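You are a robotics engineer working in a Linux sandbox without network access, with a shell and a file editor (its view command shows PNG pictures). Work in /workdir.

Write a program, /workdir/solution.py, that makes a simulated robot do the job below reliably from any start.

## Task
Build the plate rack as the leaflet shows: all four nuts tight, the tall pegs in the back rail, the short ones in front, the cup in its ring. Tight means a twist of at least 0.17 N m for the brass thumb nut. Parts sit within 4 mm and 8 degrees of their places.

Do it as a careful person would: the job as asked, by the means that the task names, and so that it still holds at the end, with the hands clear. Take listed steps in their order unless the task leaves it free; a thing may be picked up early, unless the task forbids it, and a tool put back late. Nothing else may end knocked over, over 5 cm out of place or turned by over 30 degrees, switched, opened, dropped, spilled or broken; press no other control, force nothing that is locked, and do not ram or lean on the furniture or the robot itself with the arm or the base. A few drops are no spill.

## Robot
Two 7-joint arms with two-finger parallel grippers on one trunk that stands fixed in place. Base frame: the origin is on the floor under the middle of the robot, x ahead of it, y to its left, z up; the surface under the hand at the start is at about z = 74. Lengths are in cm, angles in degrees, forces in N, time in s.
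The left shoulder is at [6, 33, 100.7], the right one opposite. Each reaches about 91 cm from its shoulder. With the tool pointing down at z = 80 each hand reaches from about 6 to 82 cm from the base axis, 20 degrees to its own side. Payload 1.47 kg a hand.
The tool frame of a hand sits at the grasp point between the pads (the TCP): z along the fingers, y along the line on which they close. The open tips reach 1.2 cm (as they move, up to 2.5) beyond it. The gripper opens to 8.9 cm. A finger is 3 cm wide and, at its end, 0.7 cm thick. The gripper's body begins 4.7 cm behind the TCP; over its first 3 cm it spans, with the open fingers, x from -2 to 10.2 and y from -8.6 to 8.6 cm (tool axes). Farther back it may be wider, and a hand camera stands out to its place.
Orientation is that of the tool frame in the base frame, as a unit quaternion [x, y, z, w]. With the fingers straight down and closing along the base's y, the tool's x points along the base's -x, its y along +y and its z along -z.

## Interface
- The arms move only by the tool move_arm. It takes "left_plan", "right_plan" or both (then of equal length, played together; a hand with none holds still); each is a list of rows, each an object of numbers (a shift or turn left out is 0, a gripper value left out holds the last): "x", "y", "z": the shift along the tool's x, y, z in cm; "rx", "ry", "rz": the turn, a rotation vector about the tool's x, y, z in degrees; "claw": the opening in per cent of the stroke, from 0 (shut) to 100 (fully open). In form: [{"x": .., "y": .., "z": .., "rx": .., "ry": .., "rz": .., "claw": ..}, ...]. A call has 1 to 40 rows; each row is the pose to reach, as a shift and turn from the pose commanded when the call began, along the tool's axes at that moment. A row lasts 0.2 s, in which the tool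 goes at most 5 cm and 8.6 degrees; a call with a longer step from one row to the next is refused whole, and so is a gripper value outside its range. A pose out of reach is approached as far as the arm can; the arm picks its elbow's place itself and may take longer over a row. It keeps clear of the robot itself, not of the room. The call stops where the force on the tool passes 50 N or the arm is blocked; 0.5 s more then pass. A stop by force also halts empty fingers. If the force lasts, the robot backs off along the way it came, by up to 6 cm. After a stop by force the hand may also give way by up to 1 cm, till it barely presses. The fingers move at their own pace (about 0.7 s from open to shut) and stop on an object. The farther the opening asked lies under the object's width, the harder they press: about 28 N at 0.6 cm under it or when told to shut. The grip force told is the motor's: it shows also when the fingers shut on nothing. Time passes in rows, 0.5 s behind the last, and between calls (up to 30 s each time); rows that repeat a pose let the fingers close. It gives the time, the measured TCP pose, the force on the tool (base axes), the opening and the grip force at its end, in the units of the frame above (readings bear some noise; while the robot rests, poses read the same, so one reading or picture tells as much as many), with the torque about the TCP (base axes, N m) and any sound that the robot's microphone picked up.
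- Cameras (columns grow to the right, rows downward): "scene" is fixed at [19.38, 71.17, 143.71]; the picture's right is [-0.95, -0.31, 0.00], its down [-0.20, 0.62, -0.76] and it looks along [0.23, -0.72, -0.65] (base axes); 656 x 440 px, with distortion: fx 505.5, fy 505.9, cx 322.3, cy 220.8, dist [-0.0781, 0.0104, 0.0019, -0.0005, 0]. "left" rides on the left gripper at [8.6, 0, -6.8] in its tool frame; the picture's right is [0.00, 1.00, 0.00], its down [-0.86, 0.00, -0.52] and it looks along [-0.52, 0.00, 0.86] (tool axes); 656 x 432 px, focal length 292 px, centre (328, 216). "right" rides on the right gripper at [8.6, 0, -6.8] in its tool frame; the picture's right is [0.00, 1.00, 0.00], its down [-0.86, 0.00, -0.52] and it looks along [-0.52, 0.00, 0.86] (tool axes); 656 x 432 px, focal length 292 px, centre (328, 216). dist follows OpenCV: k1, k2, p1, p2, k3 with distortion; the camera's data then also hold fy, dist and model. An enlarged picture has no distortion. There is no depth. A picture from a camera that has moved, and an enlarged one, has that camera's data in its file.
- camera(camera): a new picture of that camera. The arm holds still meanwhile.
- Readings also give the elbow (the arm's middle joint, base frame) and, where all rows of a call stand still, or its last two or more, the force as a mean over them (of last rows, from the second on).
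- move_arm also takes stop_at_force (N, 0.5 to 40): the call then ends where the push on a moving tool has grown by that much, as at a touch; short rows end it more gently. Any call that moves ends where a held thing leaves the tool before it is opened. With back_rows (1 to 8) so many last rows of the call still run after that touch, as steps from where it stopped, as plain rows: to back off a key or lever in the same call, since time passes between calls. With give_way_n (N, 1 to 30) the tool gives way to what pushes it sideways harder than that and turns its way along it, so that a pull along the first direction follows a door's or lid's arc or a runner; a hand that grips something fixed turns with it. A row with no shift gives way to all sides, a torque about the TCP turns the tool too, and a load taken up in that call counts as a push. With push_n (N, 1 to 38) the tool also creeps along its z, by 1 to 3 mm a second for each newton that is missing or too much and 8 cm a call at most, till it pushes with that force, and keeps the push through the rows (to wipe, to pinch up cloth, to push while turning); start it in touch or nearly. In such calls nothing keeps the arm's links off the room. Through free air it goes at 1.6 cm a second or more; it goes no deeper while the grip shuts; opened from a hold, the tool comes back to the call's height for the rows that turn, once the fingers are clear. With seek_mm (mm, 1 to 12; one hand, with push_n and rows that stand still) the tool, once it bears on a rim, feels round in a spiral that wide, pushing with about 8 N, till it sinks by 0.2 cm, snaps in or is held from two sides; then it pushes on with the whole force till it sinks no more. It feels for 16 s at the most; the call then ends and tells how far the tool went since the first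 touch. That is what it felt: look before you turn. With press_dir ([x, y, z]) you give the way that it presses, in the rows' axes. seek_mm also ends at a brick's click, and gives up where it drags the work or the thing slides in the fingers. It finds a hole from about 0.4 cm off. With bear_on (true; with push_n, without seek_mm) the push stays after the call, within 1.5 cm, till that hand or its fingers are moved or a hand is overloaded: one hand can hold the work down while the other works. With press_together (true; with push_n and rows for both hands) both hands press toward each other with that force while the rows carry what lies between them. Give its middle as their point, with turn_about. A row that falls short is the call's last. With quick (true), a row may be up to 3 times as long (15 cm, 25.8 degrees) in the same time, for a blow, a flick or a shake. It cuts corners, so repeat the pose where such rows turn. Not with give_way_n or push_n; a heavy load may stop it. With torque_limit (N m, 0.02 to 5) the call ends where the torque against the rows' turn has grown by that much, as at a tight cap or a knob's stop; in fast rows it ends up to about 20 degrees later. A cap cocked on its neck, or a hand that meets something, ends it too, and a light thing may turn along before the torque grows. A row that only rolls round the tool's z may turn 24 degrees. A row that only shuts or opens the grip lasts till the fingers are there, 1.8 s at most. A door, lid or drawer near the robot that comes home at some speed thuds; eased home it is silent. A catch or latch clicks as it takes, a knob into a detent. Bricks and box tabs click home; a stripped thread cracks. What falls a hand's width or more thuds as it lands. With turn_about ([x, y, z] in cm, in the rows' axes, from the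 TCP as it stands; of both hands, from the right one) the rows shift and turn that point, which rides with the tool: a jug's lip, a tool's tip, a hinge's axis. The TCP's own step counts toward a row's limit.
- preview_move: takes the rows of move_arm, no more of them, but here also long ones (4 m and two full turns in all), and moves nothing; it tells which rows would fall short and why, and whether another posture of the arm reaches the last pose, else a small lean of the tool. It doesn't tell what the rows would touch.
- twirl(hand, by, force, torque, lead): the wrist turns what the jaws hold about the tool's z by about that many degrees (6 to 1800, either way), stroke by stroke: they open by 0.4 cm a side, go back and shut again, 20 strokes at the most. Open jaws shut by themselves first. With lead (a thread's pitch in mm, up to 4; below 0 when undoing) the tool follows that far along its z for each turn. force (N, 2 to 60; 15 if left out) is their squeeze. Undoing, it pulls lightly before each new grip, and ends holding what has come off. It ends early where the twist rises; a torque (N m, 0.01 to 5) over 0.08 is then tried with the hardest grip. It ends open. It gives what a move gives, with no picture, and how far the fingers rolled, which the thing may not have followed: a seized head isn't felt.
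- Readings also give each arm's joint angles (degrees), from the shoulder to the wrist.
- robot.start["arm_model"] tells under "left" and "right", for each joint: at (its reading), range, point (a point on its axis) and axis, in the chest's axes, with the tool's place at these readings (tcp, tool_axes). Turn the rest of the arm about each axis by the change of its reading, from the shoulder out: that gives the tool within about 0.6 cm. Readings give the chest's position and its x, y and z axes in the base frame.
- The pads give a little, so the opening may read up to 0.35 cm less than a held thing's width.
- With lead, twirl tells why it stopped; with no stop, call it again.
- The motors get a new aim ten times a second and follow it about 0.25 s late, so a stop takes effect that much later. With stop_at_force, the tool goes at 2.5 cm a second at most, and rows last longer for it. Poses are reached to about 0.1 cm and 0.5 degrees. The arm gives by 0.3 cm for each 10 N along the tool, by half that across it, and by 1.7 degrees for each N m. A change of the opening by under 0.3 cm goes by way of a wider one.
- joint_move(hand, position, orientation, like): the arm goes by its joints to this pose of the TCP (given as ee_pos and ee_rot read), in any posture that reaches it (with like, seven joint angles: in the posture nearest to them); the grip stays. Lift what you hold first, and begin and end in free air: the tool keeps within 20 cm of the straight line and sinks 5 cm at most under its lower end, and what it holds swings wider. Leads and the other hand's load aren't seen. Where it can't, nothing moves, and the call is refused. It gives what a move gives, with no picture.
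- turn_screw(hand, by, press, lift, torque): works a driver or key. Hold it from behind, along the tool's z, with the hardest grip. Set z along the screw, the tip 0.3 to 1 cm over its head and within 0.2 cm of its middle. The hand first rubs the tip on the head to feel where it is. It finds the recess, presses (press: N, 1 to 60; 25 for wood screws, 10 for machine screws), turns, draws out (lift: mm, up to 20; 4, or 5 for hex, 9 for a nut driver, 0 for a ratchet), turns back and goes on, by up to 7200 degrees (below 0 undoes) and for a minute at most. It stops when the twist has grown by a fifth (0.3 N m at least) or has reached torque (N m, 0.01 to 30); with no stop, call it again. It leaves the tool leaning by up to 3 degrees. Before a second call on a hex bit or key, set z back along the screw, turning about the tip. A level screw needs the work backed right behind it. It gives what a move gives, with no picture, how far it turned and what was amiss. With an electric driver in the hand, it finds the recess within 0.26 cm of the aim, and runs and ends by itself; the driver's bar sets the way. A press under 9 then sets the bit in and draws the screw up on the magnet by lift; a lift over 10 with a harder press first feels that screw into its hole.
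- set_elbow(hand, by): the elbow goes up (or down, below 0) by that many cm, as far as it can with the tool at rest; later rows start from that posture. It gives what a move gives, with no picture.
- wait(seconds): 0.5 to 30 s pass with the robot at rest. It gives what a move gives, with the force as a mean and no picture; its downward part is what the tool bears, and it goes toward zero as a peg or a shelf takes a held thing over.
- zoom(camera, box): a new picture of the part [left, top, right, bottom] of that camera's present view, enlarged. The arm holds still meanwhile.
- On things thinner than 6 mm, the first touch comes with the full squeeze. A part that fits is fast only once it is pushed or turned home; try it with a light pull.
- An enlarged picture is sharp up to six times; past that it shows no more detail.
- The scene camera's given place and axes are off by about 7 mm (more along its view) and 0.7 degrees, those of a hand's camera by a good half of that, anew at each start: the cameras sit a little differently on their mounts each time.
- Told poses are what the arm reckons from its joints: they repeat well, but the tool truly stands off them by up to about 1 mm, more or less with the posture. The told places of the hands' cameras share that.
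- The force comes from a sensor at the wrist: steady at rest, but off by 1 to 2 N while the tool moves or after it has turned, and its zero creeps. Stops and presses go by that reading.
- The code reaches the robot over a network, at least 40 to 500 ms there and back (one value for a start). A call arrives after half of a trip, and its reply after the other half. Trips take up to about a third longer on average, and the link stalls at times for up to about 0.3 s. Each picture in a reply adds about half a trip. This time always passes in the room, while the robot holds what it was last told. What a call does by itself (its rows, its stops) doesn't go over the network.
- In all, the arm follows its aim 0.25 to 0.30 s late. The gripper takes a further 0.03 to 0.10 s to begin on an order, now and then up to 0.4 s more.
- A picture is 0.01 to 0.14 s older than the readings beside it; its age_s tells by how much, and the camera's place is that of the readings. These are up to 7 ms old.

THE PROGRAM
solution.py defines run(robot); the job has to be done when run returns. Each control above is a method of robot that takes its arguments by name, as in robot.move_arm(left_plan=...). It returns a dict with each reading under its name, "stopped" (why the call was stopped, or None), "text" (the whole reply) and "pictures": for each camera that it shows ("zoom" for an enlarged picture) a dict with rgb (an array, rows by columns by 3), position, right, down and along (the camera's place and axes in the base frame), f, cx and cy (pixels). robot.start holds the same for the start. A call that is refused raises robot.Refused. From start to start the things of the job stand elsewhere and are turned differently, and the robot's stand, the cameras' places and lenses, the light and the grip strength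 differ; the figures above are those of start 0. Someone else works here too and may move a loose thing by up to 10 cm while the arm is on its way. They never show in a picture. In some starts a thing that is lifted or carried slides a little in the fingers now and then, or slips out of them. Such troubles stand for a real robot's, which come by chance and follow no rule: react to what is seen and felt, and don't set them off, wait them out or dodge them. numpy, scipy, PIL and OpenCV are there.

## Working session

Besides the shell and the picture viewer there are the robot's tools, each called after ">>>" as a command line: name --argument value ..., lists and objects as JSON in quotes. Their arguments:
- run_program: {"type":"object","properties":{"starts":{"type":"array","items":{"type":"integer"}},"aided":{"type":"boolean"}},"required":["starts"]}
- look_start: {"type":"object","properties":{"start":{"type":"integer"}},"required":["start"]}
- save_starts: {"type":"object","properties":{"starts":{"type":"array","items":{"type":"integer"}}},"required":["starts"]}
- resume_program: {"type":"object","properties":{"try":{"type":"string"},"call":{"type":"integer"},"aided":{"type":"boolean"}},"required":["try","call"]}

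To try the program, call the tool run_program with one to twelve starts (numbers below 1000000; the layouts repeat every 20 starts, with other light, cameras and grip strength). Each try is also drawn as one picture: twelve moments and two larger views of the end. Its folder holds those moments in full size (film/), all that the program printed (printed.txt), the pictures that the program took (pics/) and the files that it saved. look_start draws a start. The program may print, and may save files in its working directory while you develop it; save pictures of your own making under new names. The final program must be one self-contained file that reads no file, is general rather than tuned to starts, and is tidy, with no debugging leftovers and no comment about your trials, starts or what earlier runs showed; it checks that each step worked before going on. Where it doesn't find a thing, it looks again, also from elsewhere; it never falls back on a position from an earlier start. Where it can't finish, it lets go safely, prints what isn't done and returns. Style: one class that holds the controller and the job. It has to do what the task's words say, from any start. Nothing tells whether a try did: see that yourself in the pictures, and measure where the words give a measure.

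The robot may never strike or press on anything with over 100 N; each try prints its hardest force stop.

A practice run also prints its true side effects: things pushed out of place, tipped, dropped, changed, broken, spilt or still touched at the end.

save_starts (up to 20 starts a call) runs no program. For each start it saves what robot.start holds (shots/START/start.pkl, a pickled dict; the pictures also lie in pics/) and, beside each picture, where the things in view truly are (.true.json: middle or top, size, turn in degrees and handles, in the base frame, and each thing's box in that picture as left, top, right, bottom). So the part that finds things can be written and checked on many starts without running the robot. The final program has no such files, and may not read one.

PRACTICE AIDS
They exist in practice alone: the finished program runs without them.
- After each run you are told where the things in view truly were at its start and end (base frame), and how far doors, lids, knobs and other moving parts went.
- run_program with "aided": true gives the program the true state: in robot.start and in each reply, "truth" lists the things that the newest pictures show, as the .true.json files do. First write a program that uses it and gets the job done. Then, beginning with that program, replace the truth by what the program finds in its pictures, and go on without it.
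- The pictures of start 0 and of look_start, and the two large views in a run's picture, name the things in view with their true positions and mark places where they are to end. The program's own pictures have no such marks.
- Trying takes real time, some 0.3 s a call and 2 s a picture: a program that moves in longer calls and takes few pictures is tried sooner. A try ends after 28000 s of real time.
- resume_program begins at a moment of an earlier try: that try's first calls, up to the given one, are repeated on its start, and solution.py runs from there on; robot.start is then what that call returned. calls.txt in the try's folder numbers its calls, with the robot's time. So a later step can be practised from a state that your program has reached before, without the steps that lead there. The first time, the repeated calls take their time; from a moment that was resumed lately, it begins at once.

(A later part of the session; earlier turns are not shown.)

```bash
cd /workdir && sed -n 1,400p src/control.py
```

```text
# The arm and the hand.
STROKE, WRIST = 8.9, (0, 0, -24.7)
NEAREST_WRIST, FARTHEST_WRIST, TRUNK_FRONT = 15.5, 63.3, 22
LEAST_TILT, MOST_TILT = -32, 64
KIT_HALF_WIDTH, FRONT_LANE = 47, -15
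# How high over its seat a part first meets its studs, its hole or its ring.
ENTRY = {'bearer': 4.3, 'rail': 3.1, 'nut': 1.1, 'tall peg': PEG_HOLE_DEPTH, 'short peg': PEG_HOLE_DEPTH, 'cup': .6}
PLAY = {'bearer': .9, 'rail': .9, 'nut': .9, 'tall peg': .9, 'short peg': .9, 'cup': 1.4}
NUT_PITCH, NUT_GRIP_HEIGHT = .1, 2.85
# Twists in N m: the one that shows that a nut has come down, and those tried in turn to tighten it.
SNUG_TWIST, TIGHT_TWISTS = .14, (.27, .23, .2)


@cache
def hand_boxes(opening):
    """Boxes (low corner, high corner) that hold the fingers, the gripper and its camera, in tool axes."""
    tip, half = finger_reach(opening), opening / 2
    knuckle = max(5.5, half + 4.15)
    boxes = [((-2, -knuckle, -11), (2, knuckle, -4.7)), ((-4.6, -5.2, -30), (4.6, 5.2, -7.7)),
             ((6.5, -2.1, -10.5), (10.5, 2.1, -5.3)), ((3, -1.5, -15), (8, 1.5, -8))]
    for side, (thick, z0, z1) in product((-1, 1), ((.8, tip - 1.8, tip), (1.3, tip - 3.8, tip - 1.8),
                                                   (2.4, tip - 5, tip - 3.8), (max(3.3, 4.4 - half), -5, tip - 5))):
        y0, y1 = sorted((side * half, side * (half + thick)))
        boxes.append(((-1.5, y0, z0), (1.5, y1, z1)))
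    return np.array(boxes)


@cache
def hand_corners(opening):
    return np.vstack([corners(*box.T) for box in hand_boxes(opening)])


def clearance(stance, opening, obstacles):
    """How far the hand stays off the nearest of these points."""
    boxes, local = hand_boxes(opening), apply(inv(tool_pose(stance)), obstacles)
    local = local[(abs(local - (3, 0, -13)) < (9.5, 10, 18)).all(axis=1), None]
    outside = np.maximum(boxes[:, 0] - local, local - boxes[:, 1])
    return (norm(np.maximum(outside, 0), axis=2) + np.minimum(outside.max(axis=2), 0)).min(initial=9)


def grips(kind, frame):
    """The ways to hold a part: the pose that it is taken to have, the hand's tilt, and a shift along the part."""
    length, _, height = SIZE[kind]
    plain, steep = range(0, 49, 8), range(LEAST_TILT, MOST_TILT + 1, 8)
    if kind in BARS:
        return product([frame], plain, (0, -2, 2, -4.5, 1.5 - length / 2))
    if upright(frame):
        return product([frame], plain, (0, -.7, .7) if kind == 'nut' else (0,))
    if kind in PEGS:
        return product([frame, turned(kind, frame, (0, 180, 0))], steep, (0, 1 - height / 3))
    if frame[2, 2] < -.97:
        return [(frame, -8, .6)]
    by_the_edge = (-1.1, 1.1) if kind == 'nut' and abs(frame[2, 2]) < .2 else ()
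    return [*product([frame], steep, (0,)), *product([frame], (0,), by_the_edge)]


def grip_stance(kind, frame, yaw, tilt, shift):
    """The stance in which the fingers hold a part, shifted along it by so much from the usual spot."""
    _, width, height = SIZE[kind]
    sin, cos = np.sin(np.radians(tilt)), np.cos(np.radians(tilt))
    if kind in BARS or abs(frame[2, 2]) > .97:
        along = pose(turn=(0, 0, yaw))[:3, 0]
        if kind in BARS:
            along = frame[:3, 0] * np.sign(frame[:3, 0] @ along)
        above = max(height - 1, (.18 if kind == 'nut' else .35) + 2.5 * cos + 1.5 * abs(sin)) - height / 2
        return np.r_[middle_of(kind, frame) + shift * along + (0, 0, above), yaw, tilt]
    spot, bite = apply(frame, (0, 0, max(height - 2, .9) + shift)), 1.6 if kind == 'cup' else .45
    room = min(width / 2, spot[2] - apply(frame, hull(kind))[:, 2].min()) - .12
    aside = np.clip((1.5 * abs(sin) + bite * cos - room) / max(abs(sin), .1), 0, 1.4) * np.sign(sin)
    return np.r_[apply(tool_pose((*spot, yaw, tilt)), (aside, 0, bite - finger_reach(width))), yaw, tilt]


def grip_on(kind, frame, stance):
    """The part's pose in tool axes once the fingers have shut on it in this stance."""
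    x, _, z = (pose(turn=(0, 0, -stance[3])) @ frame)[:3, 0 if kind in BARS else 2]
    pitch = wrap(heading((x, -z)), 180) if kind in BARS else heading((z, x))
    middle = apply(inv(tool_pose(stance)), middle_of(kind, frame)) * (1, 0, 1)
    return pose(middle) @ inv(tool_pose((0, 0, 0, 0, stance[4] + pitch))) @ pose((0, 0, -SIZE[kind][2] / 2))


def placing_tilt(grip, target):
    """The tilt at which the held part stands or lies, like target."""
    tilt = heading((-grip[2, 2], grip[0, 2]))
    return tilt if upright(target) else wrap(tilt + 90, 180)


def placing_stance(kind, grip, target, yaw):
    """The stance that sets a part on target, as nearly as the hand can tilt."""
    stance = np.r_[0, 0, 0, yaw, np.clip(placing_tilt(grip, target), -MOST_TILT, MOST_TILT + 4)]
    if kind in BARS:
        stance[3] += wrap(heading(target[:, 0]) - heading((tool_pose(stance) @ grip)[:, 0]), 180)
    stance[:3] = target[:3, 3] - (tool_pose(stance) @ grip)[:3, 3]
    load = np.vstack([apply(grip, hull(kind)), hand_corners(SIZE[kind][1])])
    return raised(stance, max(0, TABLE - apply(tool_pose(stance), load)[:, 2].min()))


def steps(start, end, stride=4., turn=7.5):
    """Stances from just after start to end, one for each row."""
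    way = np.subtract(end, start)
    count = int(max(norm(way[:3]) / stride, norm(way[3:]) / turn)) + 1
    return list(np.linspace(start, end, count + 1)[1:])


def path(stances):
    """Closely spaced stances that lead from just after the first of these through the others."""
    return [step for a, b in pairwise(stances) if norm(b - a) > .01 for step in steps(a, b, 3.1, 7.4)]


def raised(stance, by):
    return stance + np.array([0, 0, by, 0, 0])


def rack_plan():
    """The parts in the leaflet's order, each with its seat in the board's frame."""
    peg_floor = SIZE['frame'][2] - PEG_HOLE_DEPTH
    plan = [('bearer', pose((x, 0, BOARD_TOP), (0, 0, 90))) for x in (STUD_X, -STUD_X)]
    plan += [('rail', pose(seat)) for seat in RAIL_SEATS]
    plan += [('nut', pose(seat)) for seat in NUT_SEATS]
    plan += [(kind, pose((x, y, peg_floor))) for kind, y in zip(PEGS, (STUD_Y, -STUD_Y)) for x in PEG_HOLES]
    plan += [('cup', pose((RING_X, 0, BOARD_TOP)))]
    return [Record(kind=kind, local=local, done=False) for kind, local in plan]


class RackBuilder:
    """Finds the kit's parts with the hand cameras and fits them one by one.

    A step that goes wrong raises LookupError and is tried anew; RuntimeError ends the job.
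    """

    def __init__(self, robot):
        self.robot = robot
        self.reading = dict(robot.start)
        self.shoulders = {hand: np.add(robot.start['chest position'], model['point'][0])
                          for hand, model in robot.start['arm_model'].items() if hand in ('left', 'right')}
        self.mounts, self.gains = {}, {}
        self.hand = 'right'
        self.aim = self.stance = None
        self.take_bearings()
        self.board = self.workplace = self.extent = self.leaflet = self.stand = None
        self.loose = {kind: [] for kind in ENTRY}
        self.filled_slots = {kind: list(STAND_SLOTS) for kind in PEGS}
        self.seats = rack_plan()
        self.held = self.mislaid = None
        self.misses = 0
        self.failed_stances = {hand: [] for hand in self.shoulders}

    # Readings and moves

    def call(self, control, **arguments):
        reply = getattr(self.robot, control)(**arguments)
        self.reading.update(reply)
        return reply

    def read(self, name):
        return self.reading[f'{self.hand}_{name}']

    def tool(self):
        return pose(self.read('ee_pos'), Rotation.from_quat(self.read('ee_rot')).as_rotvec(degrees=True))

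    def bearing(self, place, hand=None):
        return heading(place[:3] - self.shoulders[hand or self.hand])

    def wrist_roll(self):
        """The last joint's angle, counted the same way round as the yaw."""
        return self.read('joint angles')[6] * (1 if self.hand == 'left' else -1)

    def take_bearings(self):
        """Takes the measured pose as the commanded one."""
        self.aim = tool = self.tool()
        rough_yaw = self.bearing(tool[:, 3]) + self.wrist_roll()
        yaw = rough_yaw + wrap(heading((-tool[1, 1], tool[0, 1])) - rough_yaw)
        self.stance = np.r_[tool[:3, 3], yaw, heading((-tool[2, 2], tool[2, 0]))]

    def play(self, stances, opening=None, **options):
        """Moves through stances, one a row, and keeps track of the commanded pose; tells why it stopped."""
        while stances:
            count = 1
            while count < min(40, len(stances)) and abs(stances[count][3] - self.stance[3]) < 172:
                count += 1
            rows = []
            for stance in stances[:count]:
                aim = self.aim.copy() if np.allclose(stance[3:], self.stance[3:]) else tool_pose(stance)
                aim[:3, 3] = stance[:3]
                rows.append(dict(zip(('x', 'y', 'z', 'rx', 'ry', 'rz'), place_and_turn(inv(self.aim) @ aim).tolist())))
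            if opening is not None:
                rows[0]['claw'] = min(100., 100 * float(opening) / STROKE)
            stopped = self.call('move_arm', **{f'{self.hand}_plan': rows}, **options)['stopped']
            if stopped and "row's line" in stopped and np.allclose(stances[count - 1][3:], self.stance[3:]):
                way = stances[count - 1][:3] - self.stance[:3]
                self.stance[:3] += way * (way @ (self.tool()[:3, 3] - self.stance[:3])) / (way @ way + 1e-9)
                self.aim[:3, 3] = self.stance[:3]
            elif stopped:
                self.take_bearings()
            if stopped:
                return stopped
            self.aim, self.stance, stances = aim, stances[count - 1].copy(), stances[count:]
        return None

    def glide(self, stances):
        """Moves through free air and makes sure that the hand got there with what it holds."""
        stopped = self.play(stances + stances[-1:] * 2)
        self.check_hold()
        if stopped:
            raise LookupError(f'the arm was held up on its way ({stopped})')
        return self.settle()

    def settle(self):
        """With the hand free, draws the reckoned command toward the measured pose; tells whether they were near."""
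        error = place_and_turn(inv(self.aim) @ self.tool())
        if norm(error[:3]) > .25 or norm(error[3:]) > .9:
            self.take_bearings()
        else:
            self.aim = self.aim @ pose(.4 * error[:3], .2 * error[3:])
            self.stance[:3] = self.aim[:3, 3]
        return norm(error[:3]) < 1 and norm(error[3:]) < 3

    def lower(self, by, force=6, stride=.25, gentle=0.):
        """Goes straight down, the first stretch of it gently, until something pushes back."""
        middle, end = raised(self.stance, -gentle), raised(self.stance, -by)
        return self.play(steps(self.stance, middle, .08) + steps(middle, end, stride) + [end], stop_at_force=force)

    def set_opening(self, opening):
        self.play([self.stance] * 2, opening)

    def check_hold(self):
        if self.held and self.read('opening') < SIZE[self.held.kind][1] - .55:
            kind, self.held, self.mislaid = self.held.kind, None, self.stance[:2].copy()
            raise LookupError(f'the {kind} slipped out of the fingers')

    def part_pose(self):
        return self.tool() @ self.held.grip

    # What stands where, and how to get round it

    def things(self):
        """(kind, pose) of all that is known to stand on the table, the board aside."""
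        found = [(kind, frame) for kind, frames in self.loose.items() for frame in frames]
        if self.board is not None:
            found += [(seat.kind, self.board @ seat.local) for seat in self.seats if seat.done]
            found += [('stud', self.board @ pose((x, y, 0))) for x in (-STUD_X, STUD_X) for y in (-STUD_Y, STUD_Y)]
        if self.stand is not None:
            found += [('stand', self.stand)]
            found += [(kind, self.slot_pose(kind, slot)) for kind in PEGS for slot in self.filled_slots[kind]]
        return found

    def slot_pose(self, kind, slot):
        return self.stand @ pose((slot, STAND_ROWS[kind], STAND_FLOOR))

    def others(self, kind=None, frame=None):
        return [(other, at) for other, at in self.things() if other != kind or norm(at[:2, 3] - frame[:2, 3]) > 1]

    def obstacles(self, kind=None, frame=None):
        """Points on all known things but the given one."""
        things = self.others(kind, frame) + [('board', self.board)] * (self.board is not None)
        return np.vstack([apply(at, hull(other)) for other, at in things] or [np.zeros((1, 3))])

    def room_behind(self, stance, opening, passing=False):
        """How far the hand stays off the leaflet and the wall, which is no nearer than the leaflet's stand is deep.

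        For a hand that is passing by, the room beside and over the leaflet does not count.
        """
        points = apply(tool_pose(stance), hand_corners(opening))
        if self.held:
            points = np.vstack([points, apply(tool_pose(stance) @ self.held.grip, hull(self.held.kind))])
        if self.leaflet is None:
            return (self.board[0, 3] + 14 if self.board is not None else 55) - points[:, 0].max()
        width, depth, height = SIZE['leaflet']
        x, y, z = apply(inv(self.leaflet), points).T
        room = LEAFLET_LEAN * z - y
        if not passing:
            beside = np.minimum(abs(x) - width / 2 - .5, KIT_HALF_WIDTH - abs(x))
            room += 2 * (np.maximum(beside, 0) + np.maximum(z - height - .5, 0))
        return min(room.min(), self.leaflet[0, 3] + depth - points[:, 0].max())

    def drawn_back(self, stance, opening, passing=False):
        """The stance, shifted toward the robot as far as the leaflet and the wall demand."""
        return stance - (max(0, (2.5 if passing else 1) - self.room_behind(stance, opening, passing)), 0, 0, 0, 0)

    def stretch(self, stance, hand=None):
        """The distance from the shoulder to the wrist."""
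        tool = tool_pose(stance)
        way = apply(tool, WRIST) - self.shoulders[hand or self.hand]
        along = way @ tool[:3, 2]
        return np.hypot(along, norm(way - along * tool[:3, 2]) - 7.6)

    def failures(self, stance, hand=None):
        """How often the hand has failed to get to about this stance."""
        return sum(norm((stance - other) / (6, 6, 12, 25, 12)) < 1 for other in self.failed_stances[hand or self.hand])

    def strain(self, stance, opening, obstacles, hand=None):
        """What speaks against a stance: reach, wrist roll and nearness to other things."""
        stretch, roll = self.stretch(stance, hand), abs(stance[3] - self.bearing(stance, hand))
        tool, gap = tool_pose(stance), clearance(stance, opening, obstacles)
        behind, under = self.room_behind(stance, opening), apply(tool, hand_corners(opening)[:32])[:, 2].min() - TABLE
        trunk = min(stance[0], apply(tool, WRIST)[0]) - TRUNK_FRONT
        excess = np.maximum([stretch - 53, stretch - 61.5, 24 - stretch, 17 - stretch, roll - 90, roll - 135,
                             1.5 - gap, .3 - gap, 2.5 - behind, .8 - behind, 2.2 - under, -trunk], 0)
        return np.sum((excess / (6, .2, 5, .5, 25, 3, .8, .08, 1.2, .08, .25, .7)) ** 2) + 15 * self.failures(stance, hand)

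    def unwound(self, stance, hand=None):
        """The same stance, with the yaw that the wrist can roll to."""
        bearing = self.bearing(stance, hand)
        return np.r_[stance[:3], bearing + wrap(stance[3] - bearing), stance[4]]

    def within_reach(self, stance):
        """The stance, shifted on its level as far as the arm's length demands."""
        stance = stance.copy()
        outward = stance[:2] - self.shoulders[self.hand][:2]
        for _ in range(3):
            stretch = self.stretch(stance)
            stance[:2] += outward / norm(outward) * (np.clip(stretch, NEAREST_WRIST, FARTHEST_WRIST) - stretch)
        return stance

    def clear_heights(self, stances, opening):
        """For each stance, the TCP's height at which the hand and its load pass over everything near."""
        obstacles, heights = self.obstacles(), []
        load = hand_corners(opening)
        if self.held:
            load = np.vstack([load, apply(self.held.grip, hull(self.held.kind))[::5]])
        tree = cKDTree(obstacles[:, :2])
        for stance in stances:
            points = apply(tool_pose(stance), load)
            tops = [obstacles[near, 2].max(initial=TABLE + (BOARD_TOP if self.held else 6))
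                    for near in tree.query_ball_point(points[:, :2], 3.7)]
            heights.append((tops - points[:, 2]).max() + 1.8 + stance[2])
        return np.array(heights)

    def route(self, goal, opening):
        """A way up, back from the leaflet, across and down.

        A load is carried low: it climbs late, and may go round in front of the board.
        """
        start = self.stance.copy()
        if norm((goal - start)[[0, 1, 3, 4]]) < 1.5:
            return [start, goal]
        first, last = (self.drawn_back(end, opening, True) for end in (start, goal))
        ways, choices = [[first, last]], []
        if self.held:
            lane = [np.r_[end[:3] + self.board[:3, 1] * min(0, FRONT_LANE - apply(inv(self.board), end[:3])[1]), end[3:]]
                    for end in (first, last)]
            ways.append([first, *lane, last])
        for way in ways:
            across = [self.drawn_back(stance, opening, True) for stance in path(way)]
            stances = np.array([start, *path([start, first]), *across, *path([last, goal])])
            heights = self.clear_heights(stances, opening)
            choices.append((heights.max() + 1.5 * len(way), stances, heights))
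        _, stances, heights = min(choices, key=lambda choice: choice[0])
        if self.held:
            heights[[0, -1]] = np.maximum(heights[[0, -1]], (start[2], goal[2]))
            rows = np.arange(len(heights))
            stances[:, 2] = (heights - 1.5 * np.maximum(rows - rows[:, None] - 1, 0)).max(axis=1)
        else:
            stances[:, 2] = np.maximum(stances[:, 2], heights.max())
        return [start, *stances, goal]

    def travel(self, goal, opening=None, roughly=False):
        """Goes to a stance, clear of all that is known.  The fingers narrow before it and widen after it."""
        width = round(self.read('opening'), 1)
        opening = width if opening is None else opening
        if self.room_behind(goal, opening) < min(.2, self.room_behind(self.stance, width) - .1):
            raise LookupError('there is no room for the hand before the leaflet')
        if opening < width - .3:
            self.set_opening(opening)
        for _ in range(2):
            stances = [self.stance]
            for a, b in pairwise(self.route(goal, min(opening, width))):
                for stance in steps(a, b, 3.5 if norm((b - a)[:2]) > 1 else 2.5):
                    stances += steps(stances[-1], self.within_reach(stance), 4.6, 8.)
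            arrived = self.glide(stances[1:])
            if not arrived or abs(self.wrist_roll() - self.stance[3] + self.bearing(self.stance)) > 25:
                if self.stretch(self.stance) > 30:
                    self.call('set_elbow', hand=self.hand, by=25)
                    self.check_hold()
            if arrived:
                break
            self.take_bearings()
        else:
            self.failed_stances[self.hand].append(goal)
            if not roughly:
                raise LookupError('the arm did not get to where it was sent')
        if opening > width + .3:
            self.set_opening(opening)

    def rise(self):
        self.travel(self.within_reach(raised(self.stance, max(0, 102 - self.stance[2]))), roughly=True)

    def park(self):
        side = np.sign(self.shoulders[self.hand][1])
        self.rise()
        self.travel(np.array([32, 60 * side, 106, 46 * side, 0]))

    def untwist(self):
        """Brings an arm that has wound itself up back to its plain posture."""
        _, _, upper_arm, _, forearm, _, _ = self.read('joint angles')
        if abs(upper_arm) > 60 or abs(forearm) > 110:
            self.rise()
            self.travel(np.r_[self.shoulders[self.hand][:2] + (34, 0), 106, 0, 0], roughly=True)
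            with suppress(self.robot.Refused):
```

```bash
cd /workdir && sed -n 401,760p src/control.py
```

```text
                self.call('joint_move', hand=self.hand, position=self.read('ee_pos'), orientation=self.read('ee_rot'),
                          like=[0, -25, 0, 125, 0, 80, 0])
            self.take_bearings()

    def use(self, hand):
        """Makes this the working hand; the other one goes out of its way."""
        if hand != self.hand:
            self.park()
            self.hand = hand
            self.take_bearings()

    # Looking

    def look(self, points=None):
        """A view from the working hand, enlarged round the given points."""
        mount = self.mounts.get(self.hand, NOMINAL_MOUNT)
        whole = self.robot.start['pictures'][self.hand]
        size = np.array(whole['rgb'].shape[1::-1])
        half = size / 2
        if points is not None:
            pixels = np.clip(project(make_view(whole, self.tool(), mount, 0), points), 0, size)
            half = size / 2 * np.clip(((np.ptp(pixels, axis=0) + 24) / size).max(), 1 / 6, 1)
            middle = np.clip((pixels.min(axis=0) + pixels.max(axis=0)) / 2, half, size - half)
        if half[0] > .45 * size[0]:
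            picture = self.robot.camera(camera=self.hand)['pictures'][self.hand]
        else:
            box = np.r_[middle - half, middle + half].round().astype(int).tolist()
            picture = self.robot.zoom(camera=self.hand, box=box)['pictures']['zoom']
        rgb = np.minimum(picture['rgb'] * self.gains.get(self.hand, 1), 255)
        return make_view({**picture, 'rgb': rgb}, self.tool(), mount, self.read('opening'))

    def balance_colours(self):
        """Takes the working camera's colour cast from the bare board, which has to be in view."""
        self.gains[self.hand] = 1
        view = self.look()
        pixels = project(view, apply(self.board, hull('board')))
        gain = BOARD_COLOUR / np.median(colours(view.rgb, pixels[None])[0, shown(view, pixels)], axis=0)
        self.gains[self.hand] = gain / gain.min()

    def unhidden(self, view, kind, frame, top=None):
        """The view without what the held part and higher things hide of this part."""
        view = Record(**{**vars(view), 'clear': view.clear.copy()})
        things = self.others(kind, frame)
        if self.held and self.held.kind != kind:
            things.append((self.held.kind, view.tool @ self.held.grip))
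        for other, at in things:
            if top_of(other, at) > (top or top_of(kind, frame)) + .3 and (kind, other) != ('board', 'stud'):
                cover(view, apply(at, hull(other) * (1 + .4 / np.array(SIZE[other])) - (0, 0, .2)))
        return view

    def view_from_above(self, place, distance, yaw=None, points=None):
        """Takes the camera to where it looks down on a place, with the given yaw if that comes easily."""
        obstacles, choices = self.obstacles(), []
        for roll, tilt in product(range(-120, 121, 20), (0, 15, 30, 45)):
            stance = np.r_[0, 0, 0, self.bearing(place) + roll, tilt]
            stance[:3] = place[:3] - apply(tool_pose(stance) @ NOMINAL_MOUNT, (0, -.2 * distance, distance))
            wish = abs(stance[3] - self.stance[3]) / 150 if yaw is None else abs(wrap(stance[3] - yaw)) / 25
            choices.append((self.strain(stance, STROKE, obstacles) + wish + ((tilt - 20) / 30) ** 2, stance))
        stance = self.within_reach(self.drawn_back(min(choices, key=lambda choice: choice[0])[1], STROKE))
        stance[2] = max(stance[2], *self.clear_heights([stance], STROKE))
        self.travel(stance, None if self.held else STROKE, roughly=True)
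        view = self.look(points)
        if self.leaflet is not None:
            width, _, height = SIZE['leaflet']
            cover(view, apply(self.leaflet, [(x * width, LEAFLET_LEAN * z, z) for x in (-.5, .5) for z in (1.5, height)]))
        return view

    def is_new(self, kind, frame):
        """Whether a part lies within this kit's share of the table, and not where something is known to be."""
        middle = middle_of(kind, frame)
        ahead, aside, _ = middle - self.workplace
        for other, at in self.things():
            alike = other == kind or {other, kind} == set(PEGS)
            outside = (abs((middle - middle_of(other, at)) @ at[:3, :3]) - np.divide(SIZE[other], 2)).max()
            if alike and norm((middle - middle_of(other, at))[:2]) < 1.1 or other != 'stud' and outside < .45:
                return False
        return abs(ahead) < 26 and abs(aside) < KIT_HALF_WIDTH + 8

    def take_stock(self, view, kinds):
        """Notes the parts that a view shows standing on the table; gives the new ones."""
        found = [(kind, frame) for kind in kinds for frame in detect(view, kind) if self.is_new(kind, frame)]
        for kind, frame in found:
            self.loose[kind].append(frame)
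        log('stock', [(k, place_and_turn(f)[[0, 1, 5]]) for k, f in found])  #D
        return found

    def strays_in(self, kind, views, levels, count, hints=()):
        """Fits of unknown parts that lie any way up on or near the given levels, the best first."""
        @cache
        def views_down_to(height):
            return [self.unhidden(view, kind, pose(), height) for view in clearer]

        def refined(guess):
            first, *more = views_down_to(round(middle_of(kind, guess)[2] + .2))
            reaches = (1.5, 1.5, 1) * (kind == 'cup') + (.7, .35, .15)
            return fit(first, kind, guess, stray_freedom(kind), reaches, outline, more)

        def merit(result):
            return result.share * (1 + result.met / 600) + .15 * result.seen

        clearer = views if kind == 'rail' else [vivid(view) for view in views]
        rough = [guess for z in levels for guess in stray_guesses(views_down_to(TABLE + z + 1)[0], kind, TABLE + z, count)]
        results = sorted(map(refined, [*rough, *hints]), key=merit, reverse=True)
        results += [refined(other) for result in results[:3] for other in look_alikes(kind, result.pose)]
        found, bare = [], views_down_to(TABLE)[0]
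        for result in results:  # before known things more is asked, as their own edges may mislead
            pixels = project(bare, apply(result.pose, hull(kind)))
            result.share -= .12 * np.mean(shown(views[0], pixels) > shown(bare, pixels))
        for result in sorted(results, key=merit, reverse=True):
            apart = all(norm(middle_of(kind, result.pose - other.pose)[:2]) > 2.5 for other in found)
            if (apart and convincing('stray', result, .45, True) and self.is_new(kind, result.pose)
                    and warm_coloured(views[0], kind, result.pose)):
                found.append(result)
        log('strays', len(views), [(np.r_[middle_of(kind, r.pose), r.pose[2, 2], r.share, r.seen]) for r in found[:4]])  #D
        return found

    def take_strays(self, view, kind, checked):
        """Checks from two sides whatever in a view may be a stray part, and notes the first one that is."""
        for rough in self.strays_in(kind, [view], (0, 1.2, 2.8, 4.4), 8)[:3]:
            middle, distance = middle_of(kind, rough.pose), 19 + max(SIZE[kind]) / 3
            if sum(norm((middle - other)[:2]) < 2 for other in checked) > 1:
                continue
            checked.append(middle)
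            points = np.vstack([apply(rough.pose, hull(kind)) + shift for shift in product((-2.5, 2.5), repeat=3)])
            across = pose(middle, (0, 0, long_heading(kind, rough.pose)))
            views = [self.view_from_above(apply(across, (0, side * distance, 0)), distance, None, points) for side in (-.3, .3)]
            for result in self.strays_in(kind, views, np.arange(0, 5.1, .625), 3, [rough.pose])[:1]:
                if convincing('stray', result, .45):
                    on_table = kind == 'nut' and upright(result.pose) and result.pose[2, 3] < TABLE + .5
                    self.loose[kind].append(pose((*middle_of(kind, result.pose)[:2], TABLE)) if on_table else result.pose)
                    return self.loose[kind]
        return []

    def search(self, name, finds, first=()):
        """Looks at the given places, then all over the table, until finds(view) gives something."""
        origin = np.array([48, 12, TABLE]) if self.workplace is None else self.workplace
        around = [origin + (x, y, 0) for x, y in ((-13, 0), (0, 0), (-13, 25), (4, 27), (-13, -22), (3, -27), (-13, -38))]
        around.sort(key=lambda place: norm(place - (first[0] if len(first) else origin)))
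        for distance, turn in ((30 if self.mounts else 38, None), (25 if self.mounts else 38, -70)):
            for place in list(first) + around:
                found = finds(self.view_from_above(place, distance, turn and self.bearing(place) + turn))
                if len(found):
                    return found
        raise RuntimeError(f'no {name} is to be seen')

    def find_board(self):
        known = [] if self.board is None else [apply(self.board, (BOARD_MIDDLE, 0, 0))]
        self.board = self.search('board', self.boards_in, known)[0]

    def stage(self):
        """What the board looks like by now."""
        missing = {seat.kind for seat in self.seats if not seat.done}
        return 'board' if 'rail' in missing else 'frame' if 'nut' in missing else 'rack'

    def boards_in(self, view):
        """Poses of the board in a view, reckoning with what has been fitted onto it."""
        before, stage, results = self.board, self.stage(), []
        for self.board in guesses(view, 'board', TABLE):
            freedom = upright_freedom('board', 0 if self.hand in self.mounts else 1)
            results.append(fit(self.unhidden(view, stage, self.board), stage, self.board, freedom))
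        self.board = before
        results.sort(key=lambda result: -result.share)
        return [pose((*result.pose[:2, 3], TABLE), (0, 0, heading(result.pose[:, 0])))
                for result in results if convincing(stage, result, .25) and (before is None or (
                    result.pose[:, 0] @ before[:, 0] > .5 and norm(result.pose[:, 3] - before[:, 3]) < 14))]

    def find_leaflet(self):
        def leaflets_in(view):
            return [frame for frame in detect(view, 'leaflet', TABLE, 1) if apply(inv(frame), self.board[:3, 3])[1] < -SIZE['board'][1] / 2]

        self.leaflet, likely = None, self.workplace + (7, 2, 3)
        self.leaflet = (leaflets_in(self.view_from_above(likely, 36, 0)) or self.search('leaflet', leaflets_in, [likely]))[0]

    def find_stand(self):
        """Finds the pegs' stand, and which of its rows holds the tall ones."""
        def stands_in(view):
            found = []
            for guess in guesses(view, 'stand', TABLE):
                stand = fit(view, 'stand', guess, upright_freedom('stand'))
                tops = [pose((slot, STAND_ROWS[kind], STAND_FLOOR + SIZE[kind][2]))
                        for kind in PEGS for slot in self.filled_slots[kind]]
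                if convincing('stand', stand, .4, True):
                    pegs = [fit(view, 'peg top', stand.pose @ top, (.3, .3, 0, 0, 0, 0), (.4, .15)).share for top in tops]
                    found.append((np.mean(pegs), stand.pose))
            return [frame for share, frame in sorted(found, key=lambda one: -one[0]) if share > .55]

        likely = apply(self.board, (BOARD_MIDDLE + 28, 0, 0)) if self.stand is None else self.stand[:3, 3]
        self.stand = self.search('peg stand', stands_in, [likely])[0]
        log('stand', place_and_turn(self.stand))  #D

    def calibrate(self, rails):
        """Finds how the working hand's camera truly sits, from the rails' holes seen from several sides."""
        middle = np.mean([rail[:3, 3] for rail in rails], axis=0) + (0, 0, SIZE['rail'][2])
        views, way = [], -1 if self.wrist_roll() > 0 else 1
        for roll, distance, aside in ((-90, 21, 0), (0, 30, 11), (0, 30, -11), (90, 21, 0)):
            yaw = self.bearing(middle) + way * roll
            views.append(self.view_from_above(apply(pose(middle, (0, 0, yaw)), (0, aside, 0)), distance, yaw))
        mount = NOMINAL_MOUNT
        for freedom in ((1, 1, 1, 0, 1, 3), (1, 1, 1, 0, 1, 3), (1, 1, 0, 0, 0, 3)):
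            sightings = []
            for view, (number, rail) in product(views, enumerate(rails)):
                view.camera = view.tool @ mount
                free = self.unhidden(view, 'rail', rail)
                result = max((fit(free, 'rail', rail @ pose((0, y, 0)), freedom, (1, .6, .3, .15, .1)) for y in (0, -1, 1)),
                             key=lambda result: result.share)
                if convincing('rail', result, .25):
                    sightings.append((number, result.match))
            if sightings:
                mount, rails, scatter = refine_mount(mount, sightings, rails)
        if len({id(match.view) for _, match in sightings}) < len(views) or scatter > .08:
            raise LookupError('the rails were not seen well enough to check the camera by')
        log('mount', self.hand, place_and_turn(inv(NOMINAL_MOUNT) @ mount), scatter, len(sightings))  #D
        self.mounts[self.hand] = mount

    def survey(self):
        """Finds the board, the leaflet and the loose parts, and checks the left camera."""
        self.use('left')
        self.untwist()
        self.board = (self.boards_in(self.look()) or [None])[0]
        self.find_board()
        self.balance_colours()
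        for calibrated in (False, True):
            middle = self.workplace = apply(self.board, (BOARD_MIDDLE, 0, 0))
            self.find_leaflet()
            view = self.view_from_above(middle + (-4, 4, 0), 39, 0)
            self.board = (self.boards_in(view) or [self.board])[0]
            log('board', place_and_turn(self.board), 'leaflet', place_and_turn(self.leaflet))  #D
            if not calibrated:
                self.loose['cup'] = detect(view, 'cup', TABLE, 1)
                self.calibrate(detect(view, 'rail', TABLE, 1) or
                               self.search('rail', lambda view: detect(view, 'rail', TABLE, 1)))
        kinds = ('bearer', 'rail', 'nut', 'cup')
        self.loose = {kind: [] for kind in ENTRY}
        self.take_stock(view, kinds)
        self.find_stand()
        self.take_stock(self.view_from_above(middle + (-12, -27, 0), 33), kinds)
        self.take_stock(self.view_from_above(middle + (-6, 26, 0), 33, 75), kinds)
        if not self.loose['cup']:
            self.search('cup', lambda view: self.take_stock(view, ['cup']), [middle + (-16, 26, 0)])
        self.extent = np.percentile(self.obstacles()[:, :2], (0, 100), axis=0)
        self.extent[1, 0] = self.leaflet[0, 3]

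    def track_board(self, view):
        """Brings the board's pose up to date; gives it as measured, or None if the view does not show it there."""
        stage = self.stage()
        board = fit(self.unhidden(view, stage, self.board), stage, self.board, upright_freedom(stage, .05))
        log(stage, place_and_turn(inv(self.board) @ board.pose), board.share, board.seen)  #D
        if not convincing(stage, board, .1):
            return None
        self.board = pose((*board.pose[:2, 3], TABLE), (0, 0, heading(board.pose[:, 0])))
        return board.pose

    def seat_in(self, view, seat):
        """The pose of a seat as measured in a view, or None."""
        board = self.track_board(view)
        if board is None or seat.kind not in PEGS:
            return None if board is None else board @ seat.local
        local = pose(RAIL_SEATS[PEGS.index(seat.kind)])
        rail = fit(self.unhidden(view, 'rail', self.board @ local), 'rail', board @ local, (.1, .1, 0, 0, 0, .3), (.15, .1))
        log('rail', place_and_turn(inv(board @ local) @ rail.pose), rail.share, rail.seen)  #D
        return rail.pose @ inv(local) @ seat.local

    def sight(self, kind, frame, freedom):
        """Where a close look shows a part that should be at this pose, or None.  Of a standing peg only the top counts."""
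        mark, offset = ('peg top', pose((0, 0, SIZE[kind][2]))) if kind in PEGS and upright(frame) else (kind, pose())
        view = self.look(np.vstack([apply(frame @ offset, hull(mark)) + (x, y, 0) for x, y in product((-1.6, 1.6), repeat=2)]))
        view = self.unhidden(view if upright(frame) or kind == 'rail' else vivid(view), kind, frame)
        result = fit(view, mark, frame @ offset, freedom, (.4, .2, .1), edges if upright(frame) else outline)
        log('sight', kind, place_and_turn(inv(frame @ offset) @ result.pose), result.share, result.seen)  #D
        return result.pose @ inv(offset) if convincing(mark if upright(frame) else 'stray', result, .2, True) else None

    def sits(self, seat):
        return self.sight(seat.kind, self.board @ seat.local, (.3, .3, .1, 0, 0, seat.kind in BARS)) is not None

    def review(self, seats):
        """Looks at fitted parts, from several sides if need be, and reopens the seats of those that are not there."""
        for shift in ((-4, -4, 5), (-2, 7, 5), (-2, -13, 5)):
            if self.track_board(self.view_from_above(self.board[:3, 3] + shift, 30)) is None:
                self.find_board()
            seats = [seat for seat in seats if not self.sits(seat)]
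            if not seats:
                return
        for seat in seats:
            seat.done, self.mislaid = False, (self.board @ seat.local)[:2, 3]
        raise LookupError(f'a {seats[0].kind} is not in its place')

    def measure_grip(self):
        """Finds how the held part sits between the fingers; tells whether it was seen well."""
        kind, grip = self.held.kind, self.held.grip
        leeway = np.vstack([apply(grip, hull(kind)) + shift for shift in ((1, 0, 1), (-.5, 0, -.3))] + [(-1, 0, -1)])
        view = self.look(apply(self.tool(), leeway))
        freedom = (.3, .15, .1, .6 if kind in PEGS else 0, 1, .6 if kind in BARS else 0)
        best = fit(view, kind, view.tool @ grip, freedom, (.4, .2, .1, .06))
        if best.share < .85:
            for x, z, pitch in product((0, -.7, .7), (0, .7, 1.4), (0, -5, 5, -11, 11, -18, 18)):
                trial = fit(view, kind, view.tool @ pose((x, 0, z), (0, pitch, 0)) @ grip,
                            np.multiply(freedom, (3, 1, 8, 1, 5, 1)), (.6, .4, .2, .1, .06))
                if trial.share > best.share + .05 and trial.seen > .2:
                    best = trial
        log('grip', kind, 'change', place_and_turn(inv(view.tool @ grip) @ best.pose), best.share, best.seen)  #D
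        if convincing(kind, best, .2, True):
            self.held.grip = inv(view.tool) @ best.pose
        return convincing(kind, best, .2, True)

    # Picking

    def choose_grip(self, kind, frame, target):
        """The hand and the stances with which a part is best taken from frame to target."""
        opening, lying = SIZE[kind][1] + PLAY[kind], kind not in BARS and not upright(frame)
        obstacles, choices = self.obstacles(kind, frame), []
        place_turns = (0, 180) if kind in BARS else range(0, 360, 15) if upright(target) else (90, 270)
        pick_turns = range(0, 360, 15) if kind not in BARS and abs(frame[2, 2]) > .97 else (0, 180)
        for hand, (at, tilt, shift) in product(['left'] if kind in BARS else self.shoulders, grips(kind, frame)):
            picks = [self.unwound(grip_stance(kind, at, long_heading(kind, at) + turn, tilt, shift), hand) for turn in pick_turns]
            strains = [self.strain(pick, opening, obstacles, hand) for pick in picks]
            for number in np.argsort(strains)[:1 + lying]:
                pick, grip = picks[number], grip_on(kind, at, picks[number])
                for turn in place_turns:
                    place = self.unwound(placing_stance(kind, grip, target, heading(target[:, 0]) + turn), hand)
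                    lean = abs(placing_tilt(grip, target) - place[4])
                    if lean > (1 if upright(target) else 20):
                        break
                    if (tool_pose(place) @ grip)[:, 2] @ target[:, 2] < 0:
                        continue
                    cost = (strains[number] + 1.5 * self.strain(place, opening, obstacles, hand) + (tilt ** 2 + place[4] ** 2) / 650 +
                            abs(shift) * (3 if kind == 'nut' else .5) + abs(place[3] - pick[3]) / 200 + abs(wrap(turn, 180)) / 60 +
                            (hand != self.hand) + (hand not in self.mounts))
                    choices.append(Record(cost=cost, hand=hand, frame=at, pick=pick, place=place, shift=shift))
        return min(choices, key=lambda choice: choice.cost, default=Record(cost=np.inf))

    def at_hand(self, kind):
        return self.loose[kind] + [self.slot_pose(kind, slot) for slot in self.filled_slots.get(kind, ())]

    def strike_off(self, kind, frame):
        """Forgets a loose part; unless it turns up in the fingers, it will be sought from here."""
        self.loose[kind] = [other for other in self.loose[kind] if norm(middle_of(kind, other - frame)) > 1]
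        if kind in PEGS:
            self.filled_slots[kind] = [slot for slot in self.filled_slots[kind]
                                       if norm(middle_of(kind, self.slot_pose(kind, slot) - frame)) > 1]
        self.mislaid = middle_of(kind, frame)[:2]

    def next_part(self, kind):
        """The pose of the part of this kind that is to be taken next: first any that lies on the board, last any that fell over."""
        def finds(view):
            self.track_board(view)
            plain = self.mislaid is None and kind not in PEGS and self.take_stock(view, [kind])
            return plain or self.take_strays(view, kind, checked)

        def rank(frame):
            x, y, _ = apply(inv(self.board), middle_of(kind, frame))
            return (abs(x - BOARD_MIDDLE) > 18 or abs(y) > 8, not upright(frame),
                    norm(frame[:2, 3] - self.shoulders['left'][:2]))

        if self.mislaid is not None or not self.at_hand(kind):
            checked = []
            with suppress(RuntimeError):
                self.search(kind, finds, [] if self.mislaid is None else [np.r_[self.mislaid, TABLE]])
            self.mislaid = None
        if not self.at_hand(kind):
            raise RuntimeError(f'no {kind} is to be seen')
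```

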